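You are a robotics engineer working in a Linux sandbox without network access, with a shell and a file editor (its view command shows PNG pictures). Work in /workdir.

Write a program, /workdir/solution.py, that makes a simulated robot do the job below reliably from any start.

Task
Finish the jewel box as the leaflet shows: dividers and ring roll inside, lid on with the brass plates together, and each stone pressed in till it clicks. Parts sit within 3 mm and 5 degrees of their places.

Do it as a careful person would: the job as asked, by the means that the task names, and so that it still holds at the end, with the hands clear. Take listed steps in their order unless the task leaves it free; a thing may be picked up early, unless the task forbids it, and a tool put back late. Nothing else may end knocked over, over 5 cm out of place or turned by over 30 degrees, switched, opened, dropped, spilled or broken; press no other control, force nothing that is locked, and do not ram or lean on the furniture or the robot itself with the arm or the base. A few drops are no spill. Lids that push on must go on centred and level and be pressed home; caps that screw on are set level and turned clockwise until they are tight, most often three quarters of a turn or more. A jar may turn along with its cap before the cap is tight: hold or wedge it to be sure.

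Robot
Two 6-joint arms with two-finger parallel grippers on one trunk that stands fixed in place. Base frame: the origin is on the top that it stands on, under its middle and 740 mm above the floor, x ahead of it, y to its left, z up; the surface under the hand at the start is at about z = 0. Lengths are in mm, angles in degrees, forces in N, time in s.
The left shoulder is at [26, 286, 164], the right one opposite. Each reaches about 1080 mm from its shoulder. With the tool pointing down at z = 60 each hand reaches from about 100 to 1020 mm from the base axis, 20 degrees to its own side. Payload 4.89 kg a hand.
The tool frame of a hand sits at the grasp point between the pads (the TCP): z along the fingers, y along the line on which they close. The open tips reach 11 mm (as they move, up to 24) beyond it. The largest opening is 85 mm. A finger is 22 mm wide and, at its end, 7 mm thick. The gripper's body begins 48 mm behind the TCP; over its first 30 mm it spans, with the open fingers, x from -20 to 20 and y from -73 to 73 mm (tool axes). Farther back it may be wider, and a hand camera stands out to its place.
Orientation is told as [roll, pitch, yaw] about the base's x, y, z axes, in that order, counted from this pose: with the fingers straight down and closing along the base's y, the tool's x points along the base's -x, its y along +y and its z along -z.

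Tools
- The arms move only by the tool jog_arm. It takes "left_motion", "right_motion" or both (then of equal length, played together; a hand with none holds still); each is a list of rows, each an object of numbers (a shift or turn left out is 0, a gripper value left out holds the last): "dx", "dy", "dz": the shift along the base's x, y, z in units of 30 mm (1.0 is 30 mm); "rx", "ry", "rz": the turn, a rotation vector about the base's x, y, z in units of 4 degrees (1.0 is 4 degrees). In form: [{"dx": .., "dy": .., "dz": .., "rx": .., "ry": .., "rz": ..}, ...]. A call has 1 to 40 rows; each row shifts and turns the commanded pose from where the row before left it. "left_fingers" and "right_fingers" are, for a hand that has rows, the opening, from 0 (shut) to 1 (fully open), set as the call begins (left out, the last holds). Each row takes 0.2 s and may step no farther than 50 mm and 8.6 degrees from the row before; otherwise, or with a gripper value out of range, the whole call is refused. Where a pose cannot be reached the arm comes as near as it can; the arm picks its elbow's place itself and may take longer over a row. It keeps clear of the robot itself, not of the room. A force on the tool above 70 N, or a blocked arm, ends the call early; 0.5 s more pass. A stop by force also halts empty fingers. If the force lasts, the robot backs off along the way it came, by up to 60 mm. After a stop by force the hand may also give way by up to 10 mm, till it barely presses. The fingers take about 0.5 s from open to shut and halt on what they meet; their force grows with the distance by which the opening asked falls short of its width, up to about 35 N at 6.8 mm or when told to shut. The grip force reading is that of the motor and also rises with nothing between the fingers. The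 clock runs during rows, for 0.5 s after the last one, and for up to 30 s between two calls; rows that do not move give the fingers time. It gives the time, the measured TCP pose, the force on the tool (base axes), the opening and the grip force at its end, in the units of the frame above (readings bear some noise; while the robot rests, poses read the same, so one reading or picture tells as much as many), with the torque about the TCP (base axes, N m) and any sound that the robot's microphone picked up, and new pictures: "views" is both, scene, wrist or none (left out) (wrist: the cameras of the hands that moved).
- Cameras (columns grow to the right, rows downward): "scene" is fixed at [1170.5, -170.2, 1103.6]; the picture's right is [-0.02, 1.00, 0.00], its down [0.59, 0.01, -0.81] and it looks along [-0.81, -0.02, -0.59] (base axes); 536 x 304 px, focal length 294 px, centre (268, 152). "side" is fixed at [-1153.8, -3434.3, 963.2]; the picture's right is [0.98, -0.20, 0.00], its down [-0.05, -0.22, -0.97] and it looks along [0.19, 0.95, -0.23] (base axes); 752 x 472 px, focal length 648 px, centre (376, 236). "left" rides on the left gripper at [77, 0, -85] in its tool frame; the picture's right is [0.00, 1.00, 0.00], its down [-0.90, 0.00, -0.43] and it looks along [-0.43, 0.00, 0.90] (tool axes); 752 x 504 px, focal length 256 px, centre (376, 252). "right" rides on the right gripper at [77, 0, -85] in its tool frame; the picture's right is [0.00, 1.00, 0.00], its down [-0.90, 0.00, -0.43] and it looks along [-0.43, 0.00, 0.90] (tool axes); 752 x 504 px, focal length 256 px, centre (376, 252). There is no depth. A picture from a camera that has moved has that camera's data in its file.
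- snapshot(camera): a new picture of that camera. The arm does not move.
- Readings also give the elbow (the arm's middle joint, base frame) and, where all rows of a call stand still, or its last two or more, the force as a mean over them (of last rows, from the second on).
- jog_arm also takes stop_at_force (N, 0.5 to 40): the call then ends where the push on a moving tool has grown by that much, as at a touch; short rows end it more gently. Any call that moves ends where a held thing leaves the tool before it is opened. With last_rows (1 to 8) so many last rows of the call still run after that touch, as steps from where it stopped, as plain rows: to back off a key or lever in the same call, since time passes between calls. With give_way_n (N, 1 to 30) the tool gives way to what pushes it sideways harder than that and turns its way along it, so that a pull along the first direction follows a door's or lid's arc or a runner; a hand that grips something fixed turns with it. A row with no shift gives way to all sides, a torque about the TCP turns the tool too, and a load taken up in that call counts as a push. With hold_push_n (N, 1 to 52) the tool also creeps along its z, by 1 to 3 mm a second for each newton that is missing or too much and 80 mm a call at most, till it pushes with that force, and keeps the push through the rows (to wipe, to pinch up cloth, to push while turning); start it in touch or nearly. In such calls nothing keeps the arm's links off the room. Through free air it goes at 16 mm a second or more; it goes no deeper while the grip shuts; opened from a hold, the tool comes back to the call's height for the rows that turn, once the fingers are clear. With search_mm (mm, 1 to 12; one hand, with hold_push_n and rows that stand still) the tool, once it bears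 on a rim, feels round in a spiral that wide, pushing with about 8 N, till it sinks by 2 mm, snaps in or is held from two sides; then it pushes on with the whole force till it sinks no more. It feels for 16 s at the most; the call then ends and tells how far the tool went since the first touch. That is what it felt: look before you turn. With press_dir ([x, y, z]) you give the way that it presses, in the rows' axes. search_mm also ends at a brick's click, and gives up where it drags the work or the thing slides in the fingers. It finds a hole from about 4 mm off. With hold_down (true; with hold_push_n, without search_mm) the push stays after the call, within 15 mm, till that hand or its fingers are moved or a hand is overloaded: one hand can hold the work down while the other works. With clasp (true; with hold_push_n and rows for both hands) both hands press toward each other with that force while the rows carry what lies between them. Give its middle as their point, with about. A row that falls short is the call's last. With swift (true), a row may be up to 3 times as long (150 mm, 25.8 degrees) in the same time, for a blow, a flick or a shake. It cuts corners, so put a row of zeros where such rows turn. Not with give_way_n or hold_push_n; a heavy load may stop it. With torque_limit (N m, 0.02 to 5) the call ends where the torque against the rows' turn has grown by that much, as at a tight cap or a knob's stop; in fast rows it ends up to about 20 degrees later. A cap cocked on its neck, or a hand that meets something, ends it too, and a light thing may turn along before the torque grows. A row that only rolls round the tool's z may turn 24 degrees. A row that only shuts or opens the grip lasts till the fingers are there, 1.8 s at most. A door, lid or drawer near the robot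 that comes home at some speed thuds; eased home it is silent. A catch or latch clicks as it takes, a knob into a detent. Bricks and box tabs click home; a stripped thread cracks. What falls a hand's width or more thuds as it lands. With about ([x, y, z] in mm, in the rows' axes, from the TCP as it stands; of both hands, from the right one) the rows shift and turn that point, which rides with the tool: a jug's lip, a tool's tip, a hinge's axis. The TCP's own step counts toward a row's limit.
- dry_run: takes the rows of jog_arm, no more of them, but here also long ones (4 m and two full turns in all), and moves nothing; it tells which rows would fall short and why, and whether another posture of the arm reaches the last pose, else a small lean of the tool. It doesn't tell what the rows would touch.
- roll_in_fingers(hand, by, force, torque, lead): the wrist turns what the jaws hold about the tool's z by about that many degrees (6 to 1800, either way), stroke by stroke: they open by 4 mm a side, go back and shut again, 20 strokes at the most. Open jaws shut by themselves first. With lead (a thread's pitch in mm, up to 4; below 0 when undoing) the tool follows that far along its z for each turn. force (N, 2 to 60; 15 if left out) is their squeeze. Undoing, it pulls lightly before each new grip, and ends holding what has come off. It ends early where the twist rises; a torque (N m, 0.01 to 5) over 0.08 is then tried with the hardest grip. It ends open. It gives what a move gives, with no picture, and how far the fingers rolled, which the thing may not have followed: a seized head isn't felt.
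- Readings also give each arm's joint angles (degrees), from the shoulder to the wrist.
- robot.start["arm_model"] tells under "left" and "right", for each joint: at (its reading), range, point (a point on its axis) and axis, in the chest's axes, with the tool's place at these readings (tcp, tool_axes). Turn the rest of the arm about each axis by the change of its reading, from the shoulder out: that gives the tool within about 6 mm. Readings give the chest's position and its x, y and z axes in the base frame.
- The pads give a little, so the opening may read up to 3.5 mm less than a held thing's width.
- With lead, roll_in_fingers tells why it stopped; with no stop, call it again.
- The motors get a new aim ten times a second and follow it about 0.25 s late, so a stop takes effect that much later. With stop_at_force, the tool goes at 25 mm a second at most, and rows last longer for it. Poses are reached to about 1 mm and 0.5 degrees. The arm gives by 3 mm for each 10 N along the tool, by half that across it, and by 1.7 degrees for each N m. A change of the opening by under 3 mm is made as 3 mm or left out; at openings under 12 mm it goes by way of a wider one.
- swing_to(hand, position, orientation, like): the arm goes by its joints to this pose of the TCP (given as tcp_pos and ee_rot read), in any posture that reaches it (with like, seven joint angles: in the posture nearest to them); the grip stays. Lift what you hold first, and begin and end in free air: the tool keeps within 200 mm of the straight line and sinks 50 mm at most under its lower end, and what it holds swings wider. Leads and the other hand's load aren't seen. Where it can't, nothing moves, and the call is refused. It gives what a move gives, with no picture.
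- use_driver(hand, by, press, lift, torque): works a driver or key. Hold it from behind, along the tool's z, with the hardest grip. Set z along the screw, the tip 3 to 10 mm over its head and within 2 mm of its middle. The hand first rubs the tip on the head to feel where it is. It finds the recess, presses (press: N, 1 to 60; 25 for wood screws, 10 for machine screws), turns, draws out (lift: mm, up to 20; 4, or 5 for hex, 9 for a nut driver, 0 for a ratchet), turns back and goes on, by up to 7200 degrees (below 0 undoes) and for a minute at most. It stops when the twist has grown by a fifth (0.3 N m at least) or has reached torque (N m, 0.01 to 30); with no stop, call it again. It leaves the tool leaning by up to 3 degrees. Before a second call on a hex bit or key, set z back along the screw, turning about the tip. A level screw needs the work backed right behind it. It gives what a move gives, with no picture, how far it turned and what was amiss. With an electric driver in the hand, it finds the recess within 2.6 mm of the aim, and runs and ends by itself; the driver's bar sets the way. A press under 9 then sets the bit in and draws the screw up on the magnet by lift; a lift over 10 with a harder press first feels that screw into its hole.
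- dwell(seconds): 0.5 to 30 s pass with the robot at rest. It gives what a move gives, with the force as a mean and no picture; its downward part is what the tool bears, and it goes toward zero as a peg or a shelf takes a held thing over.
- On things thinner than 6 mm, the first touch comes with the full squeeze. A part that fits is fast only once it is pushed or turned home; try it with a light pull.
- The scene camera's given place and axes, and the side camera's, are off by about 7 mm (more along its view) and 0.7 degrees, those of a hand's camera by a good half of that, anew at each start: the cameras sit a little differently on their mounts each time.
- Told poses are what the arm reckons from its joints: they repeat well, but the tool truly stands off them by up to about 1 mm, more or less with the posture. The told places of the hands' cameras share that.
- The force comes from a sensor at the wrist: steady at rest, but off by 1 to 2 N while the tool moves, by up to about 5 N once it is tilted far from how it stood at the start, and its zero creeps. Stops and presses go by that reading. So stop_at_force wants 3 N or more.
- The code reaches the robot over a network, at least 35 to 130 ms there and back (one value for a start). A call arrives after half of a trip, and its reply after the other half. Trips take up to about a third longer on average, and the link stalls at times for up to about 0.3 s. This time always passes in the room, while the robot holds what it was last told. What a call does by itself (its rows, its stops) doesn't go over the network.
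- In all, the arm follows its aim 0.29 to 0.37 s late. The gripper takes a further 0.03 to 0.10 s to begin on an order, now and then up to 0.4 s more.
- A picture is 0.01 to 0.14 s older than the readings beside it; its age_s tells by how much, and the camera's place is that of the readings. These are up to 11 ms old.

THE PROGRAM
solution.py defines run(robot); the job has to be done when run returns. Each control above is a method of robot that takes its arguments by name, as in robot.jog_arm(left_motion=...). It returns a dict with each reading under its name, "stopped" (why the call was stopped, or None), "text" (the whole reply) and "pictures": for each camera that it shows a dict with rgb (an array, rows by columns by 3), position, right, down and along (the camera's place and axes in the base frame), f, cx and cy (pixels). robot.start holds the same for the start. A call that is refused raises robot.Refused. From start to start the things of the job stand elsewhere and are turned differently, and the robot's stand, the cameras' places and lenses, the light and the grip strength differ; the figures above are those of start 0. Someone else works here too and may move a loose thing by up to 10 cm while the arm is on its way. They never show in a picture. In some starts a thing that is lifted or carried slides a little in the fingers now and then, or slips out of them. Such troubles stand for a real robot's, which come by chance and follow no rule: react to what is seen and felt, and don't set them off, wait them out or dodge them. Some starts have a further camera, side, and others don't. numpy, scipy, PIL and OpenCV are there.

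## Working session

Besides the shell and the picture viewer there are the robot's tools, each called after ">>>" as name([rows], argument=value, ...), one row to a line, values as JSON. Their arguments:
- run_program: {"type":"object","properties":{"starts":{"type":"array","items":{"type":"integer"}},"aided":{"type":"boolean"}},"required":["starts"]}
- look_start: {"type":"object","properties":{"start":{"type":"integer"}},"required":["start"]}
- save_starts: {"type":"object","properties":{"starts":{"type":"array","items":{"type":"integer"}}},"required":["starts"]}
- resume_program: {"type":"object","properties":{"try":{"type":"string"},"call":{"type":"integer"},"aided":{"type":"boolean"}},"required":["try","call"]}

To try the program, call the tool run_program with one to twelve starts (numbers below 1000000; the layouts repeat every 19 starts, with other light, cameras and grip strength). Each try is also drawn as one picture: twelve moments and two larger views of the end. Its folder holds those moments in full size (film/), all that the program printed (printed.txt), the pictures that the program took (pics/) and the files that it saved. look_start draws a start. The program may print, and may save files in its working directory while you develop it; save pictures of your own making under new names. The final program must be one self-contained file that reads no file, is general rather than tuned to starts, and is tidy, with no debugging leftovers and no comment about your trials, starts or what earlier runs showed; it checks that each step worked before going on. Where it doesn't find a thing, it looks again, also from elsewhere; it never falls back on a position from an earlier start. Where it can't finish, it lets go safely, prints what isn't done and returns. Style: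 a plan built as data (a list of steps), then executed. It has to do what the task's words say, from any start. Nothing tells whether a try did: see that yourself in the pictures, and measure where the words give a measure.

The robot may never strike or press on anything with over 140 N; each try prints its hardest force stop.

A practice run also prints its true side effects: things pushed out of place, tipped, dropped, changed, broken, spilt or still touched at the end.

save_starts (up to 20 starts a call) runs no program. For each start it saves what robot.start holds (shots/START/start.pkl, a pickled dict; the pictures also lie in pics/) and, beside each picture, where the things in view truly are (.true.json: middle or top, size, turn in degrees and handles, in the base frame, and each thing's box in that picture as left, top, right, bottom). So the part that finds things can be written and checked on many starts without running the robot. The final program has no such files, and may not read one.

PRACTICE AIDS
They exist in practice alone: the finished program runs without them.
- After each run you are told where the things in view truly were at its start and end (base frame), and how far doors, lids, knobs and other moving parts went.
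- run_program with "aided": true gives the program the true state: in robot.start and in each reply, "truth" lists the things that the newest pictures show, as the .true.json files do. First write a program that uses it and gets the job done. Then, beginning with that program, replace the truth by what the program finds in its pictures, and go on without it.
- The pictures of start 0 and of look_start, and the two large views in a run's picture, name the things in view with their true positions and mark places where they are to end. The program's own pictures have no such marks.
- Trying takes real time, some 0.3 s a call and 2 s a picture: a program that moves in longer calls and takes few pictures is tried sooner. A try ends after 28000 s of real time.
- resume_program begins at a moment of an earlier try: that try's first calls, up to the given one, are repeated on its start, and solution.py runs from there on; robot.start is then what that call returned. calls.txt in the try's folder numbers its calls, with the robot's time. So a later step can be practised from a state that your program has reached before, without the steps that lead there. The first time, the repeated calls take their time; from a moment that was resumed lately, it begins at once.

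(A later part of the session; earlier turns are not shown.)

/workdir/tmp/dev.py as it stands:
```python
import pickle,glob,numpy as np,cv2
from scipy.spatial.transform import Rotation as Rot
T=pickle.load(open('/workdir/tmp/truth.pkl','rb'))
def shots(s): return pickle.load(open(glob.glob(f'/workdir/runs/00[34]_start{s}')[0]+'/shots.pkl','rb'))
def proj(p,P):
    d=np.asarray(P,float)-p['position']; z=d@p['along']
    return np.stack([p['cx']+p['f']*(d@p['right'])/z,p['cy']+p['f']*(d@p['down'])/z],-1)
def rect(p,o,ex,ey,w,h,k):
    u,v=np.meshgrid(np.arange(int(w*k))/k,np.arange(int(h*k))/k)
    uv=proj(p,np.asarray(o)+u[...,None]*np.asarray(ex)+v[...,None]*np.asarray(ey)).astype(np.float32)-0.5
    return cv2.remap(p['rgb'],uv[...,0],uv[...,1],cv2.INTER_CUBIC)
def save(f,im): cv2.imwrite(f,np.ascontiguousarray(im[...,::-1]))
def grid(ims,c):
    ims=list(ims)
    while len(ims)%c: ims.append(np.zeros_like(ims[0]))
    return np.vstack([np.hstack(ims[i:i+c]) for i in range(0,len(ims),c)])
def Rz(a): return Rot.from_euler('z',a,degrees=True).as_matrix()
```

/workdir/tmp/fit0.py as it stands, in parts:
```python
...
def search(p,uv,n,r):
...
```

View /workdir/tmp/a.png

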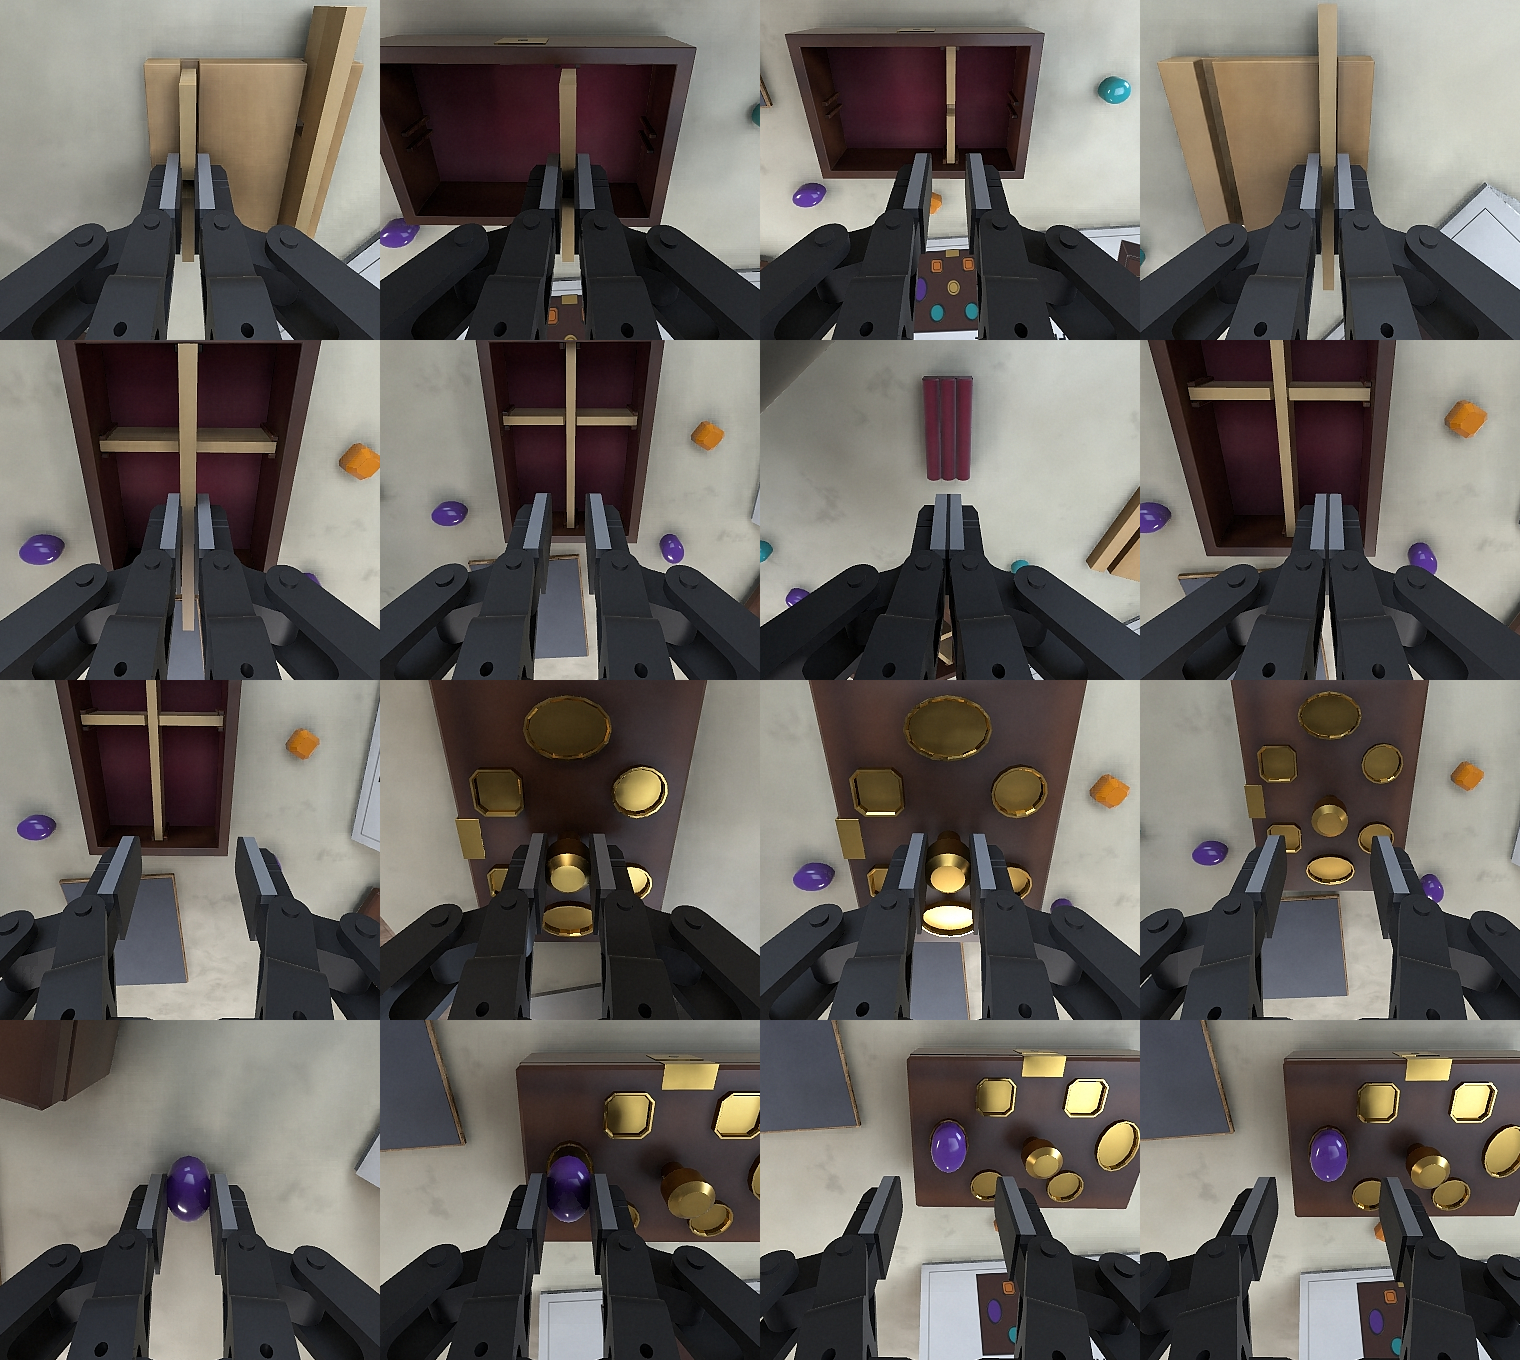

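```bash
mkdir -p /workdir/src; cd /workdir/src; cat > a_geometry.py <<'E'
"""Finishes the jewel box: dividers, ring roll, lid and six stones, in the leaflet's order.

Every thing has a small solid model that is found and fitted in the hand cameras' pictures.
PLAN lists where each part belongs.  For each step the robot looks, picks a grip that suits
both ends of the way, carries the part, seats it by touch and looks again to see that it sits.
Lengths are in mm and angles in degrees; a pose is a 4 x 4 matrix in the base frame.
"""
from collections import namedtuple
from functools import cached_property, lru_cache
from itertools import product

import cv2
import numpy as np
from numpy.linalg import inv, norm
from scipy.spatial import ConvexHull
from scipy.spatial.transform import Rotation


# ---------------------------------------------------------------- poses

def shift(x=0.0, y=0.0, z=0.0):
    pose = np.eye(4)
    pose[:3, 3] = x, y, z
    return pose


def turn(x=0.0, y=0.0, z=0.0):
    """The pose that turns by this rotation vector."""
    pose = np.eye(4)
    pose[:3, :3] = cv2.Rodrigues(np.radians([x, y, z]))[0]
    return pose


def turn_of(pose):
    """The rotation vector of a pose."""
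    return Rotation.from_matrix(pose[:3, :3]).as_rotvec(degrees=True)


def placed(pose, position):
    """The same orientation at another position."""
    pose = pose.copy()
    pose[:3, 3] = position
    return pose


def apply(pose, points):
    """Points carried by one pose, or by each of a stack of poses."""
    if pose.ndim == 3:
        return points @ pose[:, :3, :3].transpose(0, 2, 1) + pose[:, None, :3, 3]
    return points @ pose[:3, :3].T + pose[:3, 3]


def nudged(pose, change, pivot):
    """The pose shifted by change[:3] and turned by change[3:] about a point of its own."""
    at = apply(pose, np.asarray(pivot, float))
    return shift(*(at + change[:3])) @ turn(*change[3:]) @ shift(*-at) @ pose


def unit(vectors):
    return vectors / np.maximum(norm(vectors, axis=-1, keepdims=True), 1e-9)


def tilt_of(pose):
    return np.degrees(np.arccos(np.clip(pose[2, 2], -1, 1)))


def yaw_of(pose):
    return np.degrees(np.arctan2(pose[1, 0], pose[0, 0]))


def wrapped(angle):
    return (angle + 180) % 360 - 180


# ---------------------------------------------------------------- solids

class Solid:
    """A convex piece of one stuff."""

    def __init__(self, points, stuff):
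        self.hull = ConvexHull(np.asarray(points, float))
        self.stuff = STUFFS.index(stuff)
        self.points = self.hull.points[self.hull.vertices]
        self.planes = np.unique(self.hull.equations.round(5), axis=0)
        self.centre = (self.points.min(0) + self.points.max(0)) / 2
        self.radius = norm(self.points - self.centre, axis=1).max()

    def edges(self, spacing):
        """Rows of (point, direction, normal, other normal) along all edges."""
        hull, rows = self.hull, []
        for face, neighbours in enumerate(hull.neighbors):
            for corner, other in enumerate(neighbours):
                one, two = hull.equations[face, :3], hull.equations[other, :3]
                if other > face and one @ two < 0.9999:
                    a, b = hull.points[np.delete(hull.simplices[face], corner)]
                    count = max(1, round(norm(b - a) / spacing))
                    rows += [(a + (b - a) * (k + 0.5) / count, unit(b - a), one, two)
                             for k in range(count)]
        return np.array(rows)

    def skin(self, spacing):
        """Points spread evenly over the surface, and their normals."""
        a, b, c = self.hull.points[self.hull.simplices].transpose(1, 0, 2)
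        areas = np.cumsum(norm(np.cross(b - a, c - a), axis=1) / 2)
        marks = np.arange(0.5, areas[-1] / spacing ** 2)
        face = np.searchsorted(areas, marks * spacing ** 2)
        u, v = (marks[:, None] * [0.7548776662, 0.5698402910] % 1).T[..., None]
        u, v = np.where(u + v > 1, (1 - u, 1 - v), (u, v))
        return a[face] + u * (b - a)[face] + v * (c - a)[face], self.hull.equations[face, :3]

    def holds(self, points, margin):
        return (points @ self.planes[:, :3].T + self.planes[:, 3]).max(1) < margin


class Shape:
    """A union of solids.  It looks the same after any turn about z in `spins`."""

    def __init__(self, solids, spins=(0,), colour=None):
        self.solids, self.spins, self.colour = solids, spins, colour
        self.points = np.vstack([solid.points for solid in solids])
        self.low, self.high = self.points.min(0), self.points.max(0)
        self.centre, self.size = (self.low + self.high) / 2, self.high - self.low
        self.radius = norm(self.points - self.centre, axis=1).max()

    @cached_property
    def edges(self):
        return np.vstack([solid.edges(np.clip(self.radius / 15, 1.5, 4)) for solid in self.solids])

    @cached_property
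    def spacing(self):
        return np.sqrt(ConvexHull(self.points).area / 900)

    @cached_property
    def skin(self):
        """Points, normals and stuffs of the outer surface."""
        pieces = []
        for solid in self.solids:
            points, normals = solid.skin(self.spacing)
            outer = np.ones(len(points), bool)
            for other in self.solids:
                outer &= ~other.holds(points + 0.1 * normals, 0)
            pieces.append((points[outer], normals[outer], np.full(outer.sum(), solid.stuff)))
        return [np.concatenate(column) for column in zip(*pieces)]


def cast(bodies, eye, rays):
    """Depth, stuff, normal and body number of what unit rays from the eye meet first."""
    depth, normal = np.full(len(rays), np.inf), np.zeros((len(rays), 3))
    stuff, number = np.zeros(len(rays), int), np.full(len(rays), -1)

    def toward(ball, start, directions):
        way = ball.centre - start
        gap = way @ way - ball.radius ** 2
        return directions @ way > (np.sqrt(gap) if gap > 0 else -np.inf)

    for index, (shape, pose) in enumerate(bodies):
        start, local = apply(inv(pose), eye), rays @ pose[:3, :3]
        near = np.flatnonzero(toward(shape, start, local))
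        for solid in shape.solids if len(near) else ():
            some = near[toward(solid, start, local[near])]
            slope = local[some] @ solid.planes[:, :3].T + 1e-12
            reach = -(solid.planes[:, :3] @ start + solid.planes[:, 3]) / slope
            entering = np.where(slope < 0, reach, -np.inf)
            enter, leave = entering.max(1), np.where(slope > 0, reach, np.inf).min(1)
            hit = (enter > 0) & (enter < leave) & (enter < depth[some])
            some = some[hit]
            depth[some], stuff[some], number[some] = enter[hit], solid.stuff, index
            normal[some] = solid.planes[entering[hit].argmax(1), :3] @ pose[:3, :3].T
    return depth, stuff, normal, number


def span(extent):
    return (-extent, extent) if np.isscalar(extent) else extent


def block(x, y, z, stuff):
    """Each extent is a (from, to) pair or a half width."""
    return Solid(list(product(span(x), span(y), span(z))), stuff)


def ellipse(x, y, corners=24):
    angles = np.linspace(0, 2 * np.pi, corners, endpoint=False)
    return np.c_[x * np.cos(angles), y * np.sin(angles)]


def octagon(half, cut):
    corner = np.array([(half, half - cut), (half - cut, half)])
    return np.vstack([corner * signs for signs in product((1, -1), repeat=2)])


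def tower(outline, levels, stuff, at=(0, 0)):
    """An outline stacked up; each level is (scale, height)."""
    return Solid([(*(at + scale * corner), z) for scale, z in levels for corner in outline], stuff)
E
cat > b_things.py <<'E'


# ---------------------------------------------------------------- the things

STUFFS = ("table", "board", "paper", "black", "print", "wood", "velvet", "brass", "pine",
          "purple", "teal", "orange")
CROSSING = -22            # where the dividers cross, along the box
FLOOR, RIM = 8, 42        # heights in the box
LID_FOOT, LID_TOP = 35, 17
CUPS = {"oval": [(55, 0), (-55, 0)], "round": [(27, 32), (-27, 32)],
        "square": [(27, -32), (-27, -32)]}
DOME = [(1, 0), (1, 9.5), (0.92, 12), (0.71, 14.1), (0.38, 15.5), (0.05, 16)]


def box_shape():
    solids = [block(72, 47, (0, FLOOR), "velvet"), block(12, (-55.6, -55), (24, 38), "brass")]
    for side in (1, -1):
        solids += [block(80, (47 * side, 55 * side), (0, RIM), "wood"),
                   block((72 * side, 80 * side), 47, (0, RIM), "wood")]
    return Shape(solids, colour="velvet")


def lid_shape():
    outlines = {"oval": ellipse(12.9, 17.9), "round": ellipse(12.4, 12.4),
                "square": octagon(11.6, 3.5)}
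    cups = [tower(outlines[kind], [(1, LID_TOP), (1, 21.5)], "brass", at)
            for kind, places in CUPS.items() for at in places]
    return Shape(cups + [block(71.5, 46.5, (0, 7), "wood"), block(80, 55, (7, 15.5), "wood"),
                         block(78.5, 53.5, (15.5, LID_TOP), "wood"),
                         block(12, (-55.6, -44), (LID_TOP, 18), "brass"),
                         tower(ellipse(5, 5, 16), [(1, LID_TOP), (1, 32)], "brass"),
                         tower(ellipse(10, 10), [(1, 32), (1, 43), (0.7, 46)], "brass")],
                 colour="brass")


def divider_shape(half, notch, bridge):
    return Shape([block((-half, notch - 3.5), 3, (0, 25), "pine"),
                  block((notch - 3.5, notch + 3.5), 3, bridge, "pine"),
                  block((notch + 3.5, half), 3, (0, 25), "pine")],
                 spins=(0,) if notch else (0, 180), colour="pine")


def rack_shape():
    return Shape([block(50, 45, (0, 4), "pine")] +
                 [block(50, y, (4, 12), "pine") for y in ((-45, -29.6), 22.4, (29.6, 45))],
                 spins=(0, 180), colour="pine")


def roll_shape():
    ridges = [Solid([(x, middle + y, 18 + z) for x in (-40, 40) for y, z in ellipse(6, 6, 16)],
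                    "velvet") for middle in (-12, 0, 12)]
    return Shape([block(40, 18, (0, 18), "velvet")] + ridges, spins=(0, 180), colour="velvet")


def leaflet_shape():
    def on_face(x, z, out=0.0):
        return x, -96.5 + 0.553 * z - out, z

    tent = [on_face(x, z) for x in (-210, 210) for z in (0, 265)] + [(-210, 96.5, 0), (210, 96.5, 0)]
    return Shape([Solid(tent, "paper")], colour="print")


SHAPES = {
    "box": box_shape(),
    "lid": lid_shape(),
    "leaflet": leaflet_shape(),
    "rack": rack_shape(),
    "board": Shape([block(90, 60, (0, 6), "board")], (0, 180), "board"),
    "long divider": divider_shape(71.5, CROSSING, (12.5, 25)),
    "short divider": divider_shape(46.5, 0, (0, 12.5)),
    "ring roll": roll_shape(),
    "oval": Shape([tower(ellipse(11, 16), DOME, "purple")], (0, 180), "purple"),
    "round": Shape([tower(ellipse(10.5, 10.5), DOME, "teal")], range(0, 360, 15), "teal"),
    "square": Shape([tower(octagon(9.5, 3), [(1, 0), (1, 10.5), (0.65, 14)], "orange")],
                    (0, 90, 180, 270), "orange"),
}


def tip_reach(opening):
    """How far the finger tips stand beyond the TCP."""
    return 11.5 + 57.15 * (np.sqrt(1 - ((opening / 2 - 5) / 57.15) ** 2) - 0.755)


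@lru_cache(None)
def hand_shape(opening):
    """Fingers, links, body and camera in the tool frame."""
    y, tip = opening / 2, tip_reach(opening)
    solids = [Solid([(*corner, z) for corner in ellipse(38, 38, 12) for z in (-62, -190)], "black"),
              block(20, 45, (-80, -52), "black"), block((30, 100), 16, (-122, -92), "black"),
              block((-58, -20), 22, (-136, -94), "black")]
    for side in (1, -1):
        solids += [block(11, (side * y, side * (y + 7)), (tip - 38, tip), "black"),
                   Solid([(x, side * (y + out), tip - back) for x in (-11, 11) for out, back in
                          ((7, 5), (13, 18), (15, 38), (7, 38))], "black"),
                   Solid([(x, side * across, z) for x in (-19, 19) for across, z in
                          ((y + 1, tip - 38), (y + 15, tip - 36), (y + 34, tip - 52),
                           (y / 2 + 52, -58), (40, -75), (5, -60))], "black")]
    return Shape(solids)
E
cd ../tmp; cat > lib.py <<'E'
import sys,glob,pickle,types,time
import numpy as np, cv2
from dev import T,shots,save,grid
def load(upto='z'):
    m=types.ModuleType('sol'); src=''.join(open(f).read() for f in sorted(glob.glob('/workdir/src/[a-y]_*.py')) if f.split('/')[-1][0]<=upto)
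    open('/workdir/tmp/_sol.py','w').write(src); sys.modules['sol']=m
    exec(compile(src,'/workdir/tmp/_sol.py','exec'),m.__dict__); return m
KIND={'jewel box':'box','jewel box lid':'lid','divider rack':'rack','stone board':'board','oval stone':'oval','round stone':'round','square stone':'square','leaflet':'leaflet','ring roll':'ring roll','short divider':'short divider','long divider':'long divider'}
E
cat > v1.py <<'E'
from lib import *
S=load('b'); globals().update({k:v for k,v in S.__dict__.items() if k[0]!='_'})
sh=pickle.load(open('../runs/005_start4/shots.pkl','rb'))
MOUNT=shift(76.7,0,-84.8)@turn(y=-25.43)@turn(z=90)
ims=[]
for x in sh:
    if x['tag'] in('fingers0','fingers20','fingers60','fingers85'):
        p=x['pic']; w=x['st']['left_width']
        C=MOUNT@shift(1.36,.21,8.2)@turn(.29,-.38,0)
        u,v=np.meshgrid(np.arange(752),np.arange(504)); r=unit(np.stack([(u-375.5)/257.3,(v-251.5)/257.3,np.ones_like(u)],-1).reshape(-1,3))@C[:3,:3].T
        t=time.time(); d,st,n,k=cast([(hand_shape(round(w)),np.eye(4))],C[:3,3],r); print(time.time()-t,w)
        n=n.reshape(504,752,3); e=(abs(np.diff(n,axis=0,append=0)).sum(2)+abs(np.diff(n,axis=1,append=0)).sum(2))>.1
        im=(255*(p['rgb']/255.)**.6).astype(np.uint8); im[e]=(255,255,0); ims.append(im[250:])
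print(MOUNT)
save('a.png',grid(ims,2))
E
python v1.py
```

```text
0.4079704284667969 0.0
0.24443507194519043 20.0
0.2590157985687256 59.9
0.15811538696289062 84.7
[[ 5.52995740e-17 -9.03110579e-01 -4.29408060e-01  7.67000000e+01]
 [ 1.00000000e+00  6.12323400e-17  0.00000000e+00  0.00000000e+00]
 [ 2.62936603e-17 -4.29408060e-01  9.03110579e-01 -8.48000000e+01]
 [ 0.00000000e+00  0.00000000e+00  0.00000000e+00  1.00000000e+00]]
```

View /workdir/tmp/a.png

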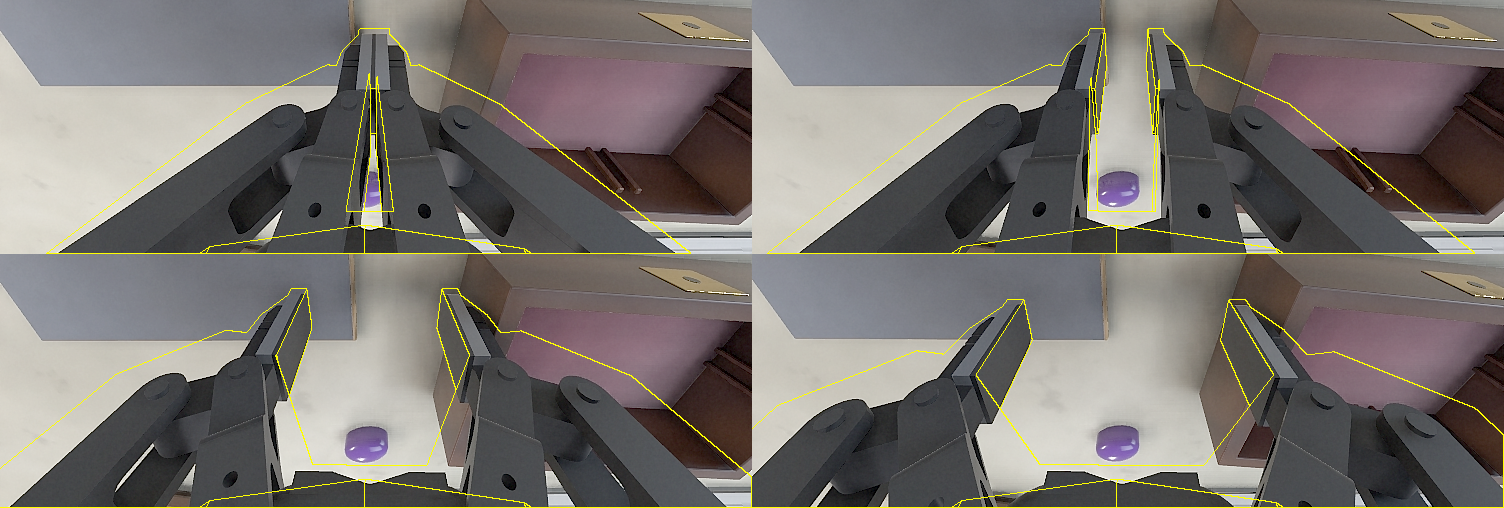

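```bash
cd /workdir/src; python - <<'E'
s=open('b_things.py').read()
a=s.index('                   Solid([(x, side * across, z)'); b=s.index('    return Shape(solids)\n',a)
s=s[:a]+'''                   Solid([(x * sign, side * across, z) for sign in (1, -1) for x, across, z in
                          ((12, y + 2, tip - 38), (12, y + 15, tip - 38), (19, y + 2, tip - 46),
                           (14, y + 30, tip - 50), (14, y / 2 + 52, -60), (19, 40, -75),
                           (19, 10, -62))], "black")]
'''+s[b:]
s=s.replace('block(20, 45, (-80, -52), "black")','block(20, 40, (-80, -52), "black")')
open('b_things.py','w').write(s)
E
cd ../tmp; cat > lab.py <<'E'
# bootstrap: calibrate from truth on the survey views, label the pixels, collect colours
from lib import *
S=load('b'); globals().update({k:v for k,v in S.__dict__.items() if k[0]!='_'})
from scipy.optimize import least_squares
from fit0 import search
MOUNT=shift(76.7,0,-84.8)@turn(y=-25.43)@turn(z=90)
def told(p):
    R=np.stack([p['right'],p['down'],p['along']],1);u,_,v=np.linalg.svd(R);C=np.eye(4);C[:3,:3]=u@v;C[:3,3]=p['position'];return C
def cam(p,c): return told(p)@shift(*c[:3])@turn(*c[3:6])
def pr(p,c,P):
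    q=apply(inv(cam(p,c)),P); return q[:,:2]/q[:,2:]*p['f']+[375.5,251.5]
def bodies(s):
    out=[]
    for t in T[s]:
        if t['name'] in KIND and t['centre'][1]>-520:
            k=KIND[t['name']]; out.append((k,shift(t['centre'][0],t['centre'][1],t['centre'][2]-t['size'][2]/2 if 'divider' not in k else 4)@turn(z=t['yaw']),t['tilt']))
    return out
if __name__=='__main__':
  out={}
  for s in range(19):
    B=bodies(s); sh=shots(s)
    for h in('left','right'):
        V=[x['pic'] for x in sh if x['hand']==h]; c=np.zeros(6)
        for r in(10,7,5,3,2):
            obs=[]
            for p in V:
                eye=cam(p,c)[:3,3]; occ=[(SHAPES[k],P) for k,P,_ in B]+[(hand_shape(85),told(p)@inv(MOUNT))]
                for k,P,_ in B:
                    if k not in('box','lid','board'): continue
                    pts=apply(P,SHAPES[k].edges[:,0]); d=SHAPES[k].edges[:,1]@P[:3,:3].T
                    uv=pr(p,c,pts); t=unit(pr(p,c,pts+d)-uv); n=np.c_[t[:,1],-t[:,0]]
                    def hit(u): return cast(occ,eye,unit(np.c_[(u-[375.5,251.5])/p['f'],np.ones(len(u))])@cam(p,c)[:3,:3].T)
                    a,b=hit(uv+.3*n),hit(uv-.3*n); me=[i for i,x in enumerate(B) if x[0]==k][0]
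                    ok=(((a[3]==me)&(b[3]<0))|((b[3]==me)&(a[3]<0)))&(uv>14).all(1)&(uv<[738,490]).all(1)
                    if ok.sum()<3: continue
                    dd,g=search(p,uv[ok],n[ok],r); obs.append((p,pts[ok],uv[ok]+dd[:,None]*n[ok],n[ok]))
            f=lambda c:np.concatenate([((pr(p,c,P)-u)*n).sum(1) for p,P,u,n in obs]+[c/[3,3,5,.4,.4,.4]])
            c=least_squares(f,c,loss='cauchy',f_scale=r/5).x
        out[s,h]=c; print(s,h,c.round(2),np.median(abs(f(c))).round(2),flush=True)
  pickle.dump(out,open('cal_survey.pkl','wb'))
E
python lab.py
```

```text
0 left [ 3.08  3.8   5.35  0.17 -0.09 -0.24] 0.33
0 right [ 5.88  1.95  2.34  0.17 -0.09 -0.37] 0.37
1 left [ 0.34  3.96  3.99  0.09  0.   -0.19] 0.24
1 right [ 0.63  4.38 -1.3   0.15 -0.54  0.12] 0.3
2 left [ 0.46  5.64 -5.37  0.31  0.03 -0.12] 0.26
2 right [ 1.37 -1.81 -4.85 -0.23  0.24 -0.56] 0.28
3 left [ 7.2   0.24  3.11  0.13 -0.53 -0.33] 0.3
3 right [ 0.26  5.05 -1.47  0.94 -0.46  0.02] 0.29
4 left [ 3.11  1.48  8.7   0.57 -0.49 -0.2 ] 0.32
4 right [ 2.37  1.06 -6.64  0.16 -0.14 -0.52] 0.43
5 left [ 1.93  1.48  3.24 -0.37 -0.32 -0.19] 0.43
5 right [ 2.21 -2.24 -0.52 -0.27  0.16  0.41] 0.33
6 left [ 2.5   1.64 -4.84  0.02  0.04 -0.01] 0.31
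6 right [-2.69 -4.28  6.04  0.13 -0.28 -0.26] 0.36
7 left [ 0.52  2.01  4.05 -0.   -0.08 -0.  ] 0.41
7 right [ 4.54  1.97 -0.4  -0.13  0.13 -0.34] 0.25
8 left [-0.65  3.3  -7.58 -0.49 -0.19 -0.06] 0.33
8 right [ 5.68  3.94 -3.6   0.59 -0.74 -0.04] 0.34
9 left [ 1.55 -6.45  1.08 -0.49  0.2  -0.1 ] 0.29
9 right [ 1.23  0.34 -2.9  -0.24 -0.03  0.12] 0.21
10 left [ 3.89 -5.05 -8.66 -0.64 -0.26  0.  ] 0.27
10 right [-2.79 -0.79 -0.35 -0.29 -0.2   0.32] 0.34
11 left [ 3.83 -1.36 -2.96  0.04 -0.15 -0.3 ] 0.24
11 right [-4.92 -4.57 -4.21 -0.    0.07  0.2 ] 0.39
12 left [-2.43  0.73  2.46  0.35  0.11  0.06] 0.3
12 right [ 0.85  0.1   0.42 -0.06  0.07  0.08] 0.4
13 left [-0.7  -0.35  4.85 -0.25 -0.41  0.14] 0.24
13 right [-0.13  0.44 -6.84 -0.12  0.58 -0.35] 0.27
14 left [ 1.56  0.62 -4.92  0.03 -0.02  0.46] 0.3
14 right [ 0.99 -0.4  -1.47 -0.17 -0.05 -0.02] 0.34
15 left [ 4.76 -2.13 -3.91 -0.51  0.25 -0.03] 0.38
15 right [ 1.72 -0.73 -4.18 -0.73 -0.86 -0.46] 0.41
16 left [-1.06 -1.77  4.34 -0.16  0.24  0.56] 0.31
16 right [ 5.32  0.08 -6.93 -0.06 -0.64  0.16] 0.32
17 left [-2.62 -0.03 -3.16 -0.27  0.97  0.2 ] 0.27
17 right [ 4.63  0.7   6.13  0.48 -0.18 -0.38] 0.34
18 left [-0.08  0.75 -1.81 -0.2   0.43 -0.01] 0.33
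18 right [ 0.45 -0.15  0.68  0.16 -0.02 -0.33] 0.34
```

```bash
cd /workdir/tmp; cat > lab2.py <<'E'
from lab import *
CAL=pickle.load(open('cal_survey.pkl','rb'))
def logc(rgb): return np.log(rgb.astype(np.float32)+6)
def feats(L): return np.stack([L.mean(-1),L[...,0]-L[...,1],L[...,2]-L[...,1]],-1)
def white(rgb,on):
    F=feats(logc(cv2.resize(rgb,None,fx=.125,fy=.125,interpolation=cv2.INTER_AREA)))
    on=cv2.resize(on.astype(np.float32),F.shape[1::-1],interpolation=cv2.INTER_AREA)>.5
    lv=np.percentile(F[on][:,0],70); w=np.median(F[on&(F[...,0]>lv-.2)],0)
    ref=np.broadcast_to(w,F.shape)
    for s in(8,5):
        d=F-ref; m=(on&(d[...,0]>-.35)&(np.hypot(d[...,1],d[...,2])<.09)).astype(np.float32)[...,None]
        ref=(cv2.GaussianBlur(F*m,(0,0),s)+.02*ref)/(cv2.GaussianBlur(m,(0,0),s)[...,None]+.02)
    return cv2.resize(ref.astype(np.float32),rgb.shape[1::-1]),w
if __name__=='__main__':
  D={k:[] for k in range(12)}; ims=[]
  u,v=np.meshgrid(np.arange(0,752,2),np.arange(0,504,2))
  for s in range(19):
    B=bodies(s)
    for x in shots(s):
        p=x['pic'];C=cam(p,CAL[s,x['hand']]); r=unit(np.stack([(u-375.5)/p['f'],(v-251.5)/p['f'],np.ones_like(u)],-1).reshape(-1,3))@C[:3,:3].T
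        occ=[(SHAPES[k],P) for k,P,_ in B]+[(hand_shape(85),told(p)@inv(MOUNT))]
        d,st,n,k=cast(occ,C[:3,3],r); G=C[:3,3]-r*C[2,3]/r[:,2:]
        on=((r[:,2]<0)&(G[:,0]>0)&(G[:,0]<700)&(G[:,1]>-900)&(G[:,1]<500)&(k!=len(B))).reshape(u.shape)
        lf=np.array([b[0]=='leaflet' for b in B]+[0,0],bool)[k].reshape(u.shape)
        W,w=white(p['rgb'],on&~lf); F=(feats(logc(cv2.GaussianBlur(p['rgb'],(0,0),.8)))-W)[::2,::2]
        st=st.reshape(u.shape).copy(); bad=(k<0)&~((G[:,0]>160)&(G[:,0]<600)&(abs(G[:,1])<450)&(r[:,2]<0)); st[bad.reshape(u.shape)]=-1
        for i,b in enumerate(B):
            if b[2]: st[(k==i).reshape(u.shape)]=-1
        for c in D:
            m=cv2.erode((st==c).astype(np.uint8),np.ones((3,3) if c not in(0,3) else (5,5)))>0
            if m.sum():
                f=F[m]; D[c].append(f[np.random.randint(0,len(f),150)])
    print(s,w.round(2),flush=True)
  D={STUFFS[k]:np.vstack(v) for k,v in D.items() if v}; pickle.dump(D,open('col.pkl','wb'))
E
python lab2.py; python - <<'E'
import pickle,numpy as np,cv2
D=pickle.load(open('/workdir/tmp/col.pkl','rb'))
col=dict(table=(200,200,200),board=(120,120,200),paper=(255,255,255),black=(90,90,90),wood=(150,90,40),velvet=(255,0,90),brass=(255,255,0),pine=(255,200,150),purple=(190,60,255),teal=(0,255,255),orange=(255,130,0))
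im=np.zeros((800,1600,3),np.uint8)
for k,f in D.items():
    print(k,len(f),np.percentile(f,[2,16,50,84,98],axis=0).T.round(2).tolist())
for j in range(4000):
  for k,f in D.items():
    l,a,b=f[np.random.randint(len(f))]
    cv2.circle(im,(int(400+a*250),int(330-b*250)),0,col[k],1)
    cv2.circle(im,(int(1150+(a-b)*180),int(100-l*250)),0,col[k],1)
cv2.imwrite('/workdir/tmp/a.png',im[...,::-1])
E
```

```text
0 [ 5.09 -0.06 -0.09]
1 [ 5.17  0.01 -0.1 ]
2 [ 5.18 -0.02 -0.08]
3 [ 5.    0.   -0.08]
4 [ 5.17  0.   -0.07]
5 [ 4.93 -0.04 -0.05]
6 [ 5.04  0.01 -0.06]
7 [ 5.27 -0.01 -0.04]
8 [ 5.05 -0.02 -0.09]
9 [ 5.29 -0.01 -0.07]
10 [ 4.96  0.03 -0.08]
11 [ 4.97 -0.01 -0.06]
12 [ 5.34  0.01 -0.11]
13 [ 5.07 -0.02 -0.06]
14 [ 5.02 -0.05 -0.03]
15 [ 5.15 -0.01 -0.08]
16 [ 5.09 -0.02 -0.04]
17 [ 5.2   0.03 -0.09]
18 [ 5.16 -0.06 -0.04]
table 17100 [[-0.13, -0.02, 0.02, 0.05, 0.09], [-0.01, -0.01, -0.0, 0.0, 0.01], [-0.01, -0.01, -0.0, 0.01, 0.01]]
board 16950 [[-0.64, -0.58, -0.53, -0.47, -0.36], [-0.1, -0.08, -0.07, -0.06, 0.12], [-0.11, 0.16, 0.18, 0.19, 0.21]]
paper 17100 [[-1.2, -0.53, 0.06, 0.17, 0.29], [-0.09, -0.04, -0.03, 0.09, 0.33], [-0.12, 0.05, 0.1, 0.12, 0.26]]
black 17100 [[-2.47, -1.77, -1.44, -0.65, 0.12], [-0.12, -0.08, -0.04, 0.0, 0.15], [-0.04, 0.07, 0.12, 0.17, 0.21]]
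wood 17100 [[-2.25, -1.37, -0.91, -0.65, -0.41], [0.05, 0.11, 0.21, 0.33, 0.7], [-0.22, -0.09, -0.0, 0.08, 0.13]]
velvet 16650 [[-1.54, -1.27, -1.06, -0.89, -0.69], [0.31, 0.46, 0.63, 0.73, 0.82], [0.11, 0.22, 0.28, 0.34, 0.38]]
brass 16650 [[-1.17, -0.84, -0.55, 0.13, 0.38], [-0.01, 0.09, 0.18, 0.23, 0.29], [-0.7, -0.58, -0.51, -0.4, -0.06]]
pine 15150 [[-1.11, -0.68, -0.34, -0.22, -0.11], [0.11, 0.13, 0.16, 0.2, 0.27], [-0.39, -0.25, -0.18, -0.15, -0.11]]
purple 15000 [[-1.05, -0.76, -0.58, -0.32, -0.08], [0.08, 0.17, 0.3, 0.39, 0.45], [0.38, 0.59, 0.79, 0.93, 1.01]]
teal 14700 [[-0.98, -0.69, -0.48, -0.27, -0.07], [-1.18, -1.02, -0.84, -0.66, -0.46], [0.01, 0.1, 0.14, 0.17, 0.21]]
orange 14700 [[-0.97, -0.74, -0.58, -0.31, 0.2], [0.14, 0.35, 0.44, 0.48, 0.51], [-1.32, -1.02, -0.74, -0.31, 0.0]]
```

View /workdir/tmp/a.png

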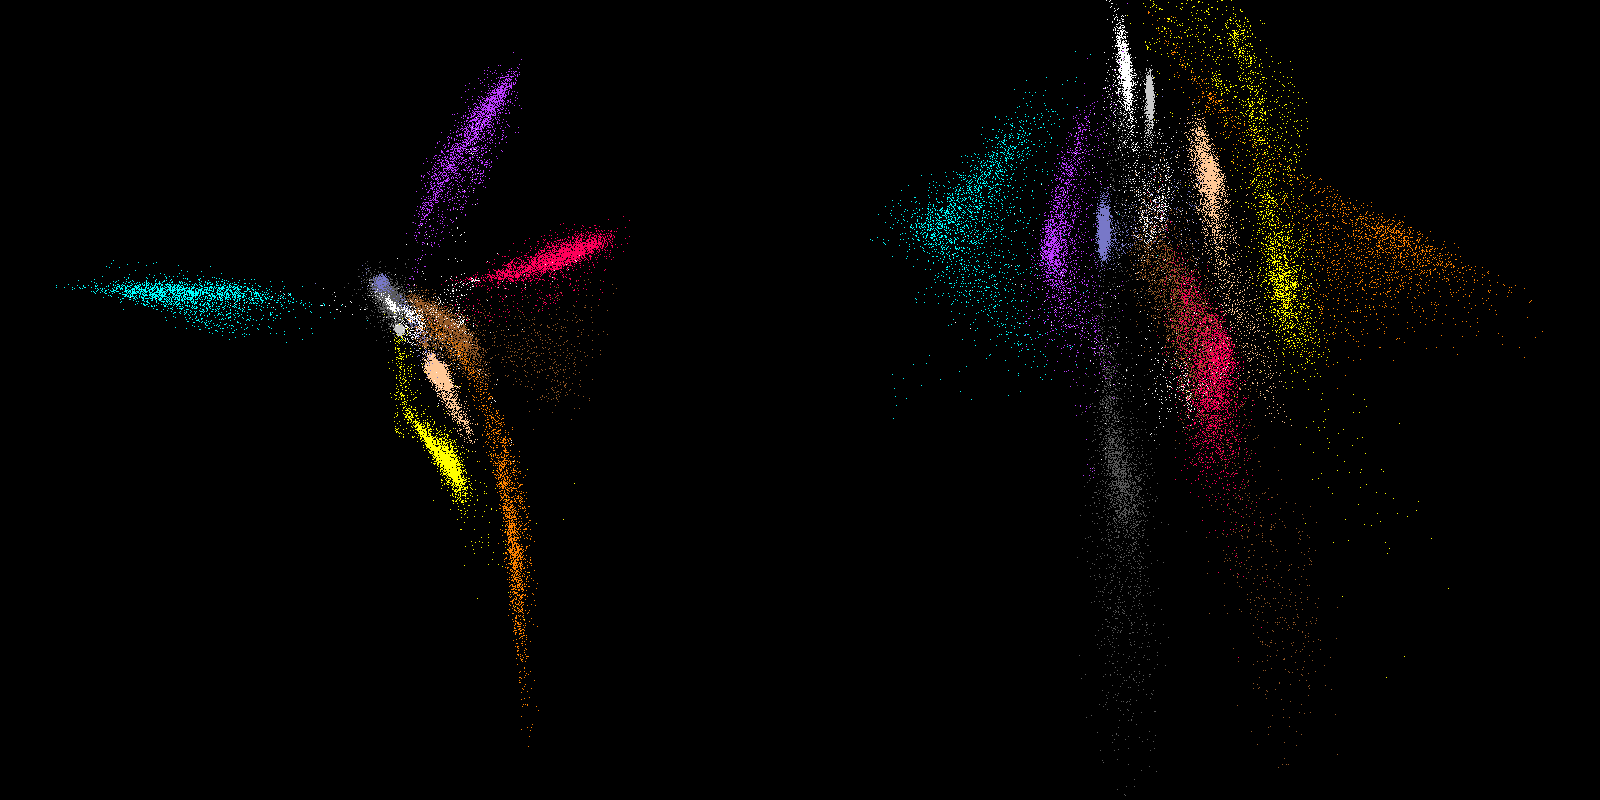

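```bash
cd /workdir/src; cat > c_views.py <<'E'


# ---------------------------------------------------------------- pictures

# Each stuff's colours lie along a line through (brightness, redness, blueness): logarithms,
# taken relative to the table top near by.
COLOURS = {
    "table": [(0.15, 0, 0), (-0.55, 0.02, -0.02)],
    "board": [(-0.45, -0.07, 0.18), (-0.8, -0.07, 0.18)],
    "paper": [(0.25, -0.03, 0.1), (-0.15, -0.04, 0.11)],
    "black": [(-1.0, -0.08, 0.17), (-1.5, -0.04, 0.1), (-2.6, 0, 0.03)],
    "wood": [(-0.5, 0.07, 0.09), (-0.9, 0.21, 0), (-1.3, 0.33, -0.12), (-2.2, 0.62, -0.08),
             (-2.3, 0.3, -0.05)],
    "velvet": [(-0.7, 0.32, 0.2), (-1.05, 0.63, 0.28), (-1.3, 0.8, 0.35), (-1.7, 0.65, 0.17)],
    "brass": [(0.4, 0, -0.15), (0.25, 0.03, -0.35), (-0.55, 0.18, -0.52), (-1.3, 0.26, -0.66)],
    "pine": [(-0.12, 0.12, -0.13), (-0.35, 0.16, -0.18), (-1.1, 0.27, -0.38)],
    "purple": [(-0.1, 0.08, 0.38), (-0.6, 0.3, 0.8), (-0.8, 0.45, 1.0), (-1.5, 0.35, 0.6)],
    "teal": [(-0.07, -0.4, 0.13), (-0.5, -1.1, 0.15), (-1.2, -0.85, 0.05)],
    "orange": [(-0.1, 0.3, -0.2), (-0.35, 0.38, -0.4), (-0.6, 0.45, -0.8), (-0.85, 0.5, -1.3),
               (-1.3, 0.52, -0.9)],
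}
GRID_LOW, GRID_STEP, GRID_SIZE = np.array([-3, -1.4, -1.5]), np.array([0.1, 0.02, 0.02]), (38, 130, 140)
MOUNT = shift(76.7, 0, -84.8) @ turn(y=-25.43) @ turn(z=90)    # the camera in the tool frame
WORKTOP = np.array([(-60, -620), (720, 560)])                  # where parts are looked for


@lru_cache(None)
def colour_table():
    """For every colour of a grid, how likely it is of each stuff."""
    grid = (np.indices(GRID_SIZE).reshape(3, -1).T * GRID_STEP + GRID_LOW).astype(np.float32)
    likely = np.zeros((len(grid), len(STUFFS)), np.float32)
    for stuff, line in COLOURS.items():
        nearest = np.inf
        for a, b in zip(line, line[1:]):
            for colour in np.linspace(a, b, 7):
                spread = 0.032 + 0.09 * norm(colour[1:]) + 0.02 * max(0, -colour[0] - 0.8)
                scale = np.float32([1 / 0.2, 1 / spread, 1 / spread])
                nearest = np.minimum(nearest, (((grid - np.float32(colour)) * scale) ** 2).sum(1))
        likely[:, STUFFS.index(stuff)] = (1 + nearest / 6) ** -5
    likely /= likely.sum(1, keepdims=True) + 0.002
    likely[:, STUFFS.index("print")] = 1 - likely[:, :3].sum(1)
    return likely


def tones(rgb):
    """Brightness, redness and blueness."""
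    logs = np.log(rgb.astype(np.float32) + 6)
    return np.dstack([logs.mean(2), logs[..., 0] - logs[..., 1], logs[..., 2] - logs[..., 1]])


def on_worktop(points):
    return ((points[..., :2] > WORKTOP[0]) & (points[..., :2] < WORKTOP[1])).all(-1)


class View:
    """A picture of a hand camera.

    `lens` corrects the told camera: shift, turn and focal length in per cent.  It is shared
    by all views of that camera and gets better as they are fitted.
    """

    def __init__(self, picture, lens, opening):
        self.rgb, self.lens, self.focus = picture["rgb"], lens, picture["f"]
        self.size = np.array(self.rgb.shape[1::-1])
        self.middle = np.array([picture["cx"], picture["cy"]]) - 0.5
        self.told = shift(*picture["position"])
        axes = np.array([picture["right"], picture["down"], picture["along"]]).T
        self.told[:3, :3] = Rotation.from_matrix(axes).as_matrix()
        self.tool = self.told @ inv(MOUNT)
        self.hand = (hand_shape(round(opening)), self.tool)

    def camera(self, lens=None):
        lens = self.lens if lens is None else lens
        return self.told @ shift(*lens[:3]) @ turn(*lens[3:6]), self.focus * (1 + lens[6] / 100)

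    @property
    def eye(self):
        return apply(self.told, self.lens[:3])

    def project(self, points, lens=None):
        pose, focus = self.camera(lens)
        local = (points - pose[:3, 3]) @ pose[:3, :3]
        return local[..., :2] / np.maximum(local[..., 2:], 1e-3) * focus + self.middle

    def rays(self, pixels):
        pose, focus = self.camera()
        return unit(np.c_[(pixels - self.middle) / focus, np.ones(len(pixels))]) @ pose[:3, :3].T

    def lattice(self, step):
        """The pixels of every step-th row and column."""
        columns, rows = (np.arange(0, size, step) for size in self.size)
        return np.dstack(np.meshgrid(columns, rows))

    def on_level(self, pixels, height):
        """Where these pixels' rays meet a level plane."""
        rays = self.rays(pixels)
        return self.eye + rays * (height - self.eye[2]) / np.minimum(rays[:, 2:], -1e-3)

    def inside(self, pixels, margin=0):
        return ((pixels >= margin) & (pixels <= self.size - 1 - margin)).all(-1)

    @cached_property
    def smooth(self):
        return cv2.GaussianBlur(self.rgb.astype(np.float32), (0, 0), 0.7)

    @cached_property
    def white(self):
        """The table's own colour across the picture, carried on under what covers it."""
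        lattice = self.lattice(8)
        small = tones(cv2.resize(self.rgb, lattice.shape[1::-1], interpolation=cv2.INTER_AREA))
        ground = self.on_level(lattice.reshape(-1, 2) + 3.5, 0).reshape(*lattice.shape[:2], 3)
        top = on_worktop(ground) & (np.hypot(small[..., 1], small[..., 2] + 0.07) < 0.13)
        if top.sum() < 50:
            return np.float32([5.1, 0, -0.07])
        bright = small[top & (small[..., 0] > np.percentile(small[top, 0], 80) - 0.45)]
        warm = bright[bright[:, 2] < np.percentile(bright[:, 2], 20) + 0.05]
        white = np.broadcast_to(np.median(warm, 0), small.shape)
        for blur in (9, 6, 5):
            off = small - white
            table = on_worktop(ground) & (off[..., 0] > -0.35) & (norm(off[..., 1:], axis=2) < 0.06)
            weight = table.astype(np.float32)
            white = ((cv2.GaussianBlur(small * weight[..., None], (0, 0), blur) + 0.02 * white) /
                     (cv2.GaussianBlur(weight, (0, 0), blur)[..., None] + 0.02))
        return cv2.resize(white, tuple(self.size))

    @cached_property
    def shares(self):
        """For each pixel, how likely it shows each stuff.  A stone's glints count as stone."""
        cell = np.rint((tones(self.smooth) - self.white - GRID_LOW) / GRID_STEP).astype(int)
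        shares = colour_table()[np.ravel_multi_index(cell.transpose(2, 0, 1), GRID_SIZE, "clip")]
        for stuff in map(STUFFS.index, ("purple", "teal", "orange")):
            filled = np.zeros(shares.shape[:2], np.uint8)
            for outline in outlines(shares[..., stuff] > 0.6, 10):
                cv2.fillConvexPoly(filled, cv2.convexHull(outline), 1)
            shares[cv2.erode(filled, np.ones((3, 3))) > 0] = np.eye(len(STUFFS))[stuff]
        return shares


def outlines(mask, least):
    """The outlines of a mask's patches of at least so many pixels."""
    found = cv2.findContours(mask.astype(np.uint8), cv2.RETR_EXTERNAL, cv2.CHAIN_APPROX_SIMPLE)[0]
    return [outline for outline in found if cv2.contourArea(outline) >= least]
E
cd ../tmp; cat >> lib.py <<'E'
PAL=np.array([(200,200,200),(120,120,200),(255,255,255),(40,40,40),(0,0,0),(150,90,40),(255,0,90),(255,255,0),(255,200,150),(190,60,255),(0,255,255),(255,130,0)],np.float32)
def classmap(v): 
    s=v.shares; return (s@PAL+(1-s.sum(2)+s[...,4])[...,None]*[0,160,0]).clip(0,255).astype(np.uint8)
E
cat > v1.py <<'E'
from lib import *
S=load('c'); globals().update({k:v for k,v in S.__dict__.items() if k[0]!='_'})
t=time.time(); colour_table(); print(time.time()-t)
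ims=[]
for s,i in((12,4),(7,2),(10,0),(5,3)):
    x=shots(s)[i]; t=time.time(); v=View(x['pic'],np.zeros(7),85); v.shares; print(time.time()-t); ims+=[v.rgb[:400],classmap(v)[:400]]
save('a.png',grid(ims,2))
E
python v1.py
```

```text
0.4608283042907715
0.03497624397277832
0.029256582260131836
0.032538652420043945
0.03181767463684082
```

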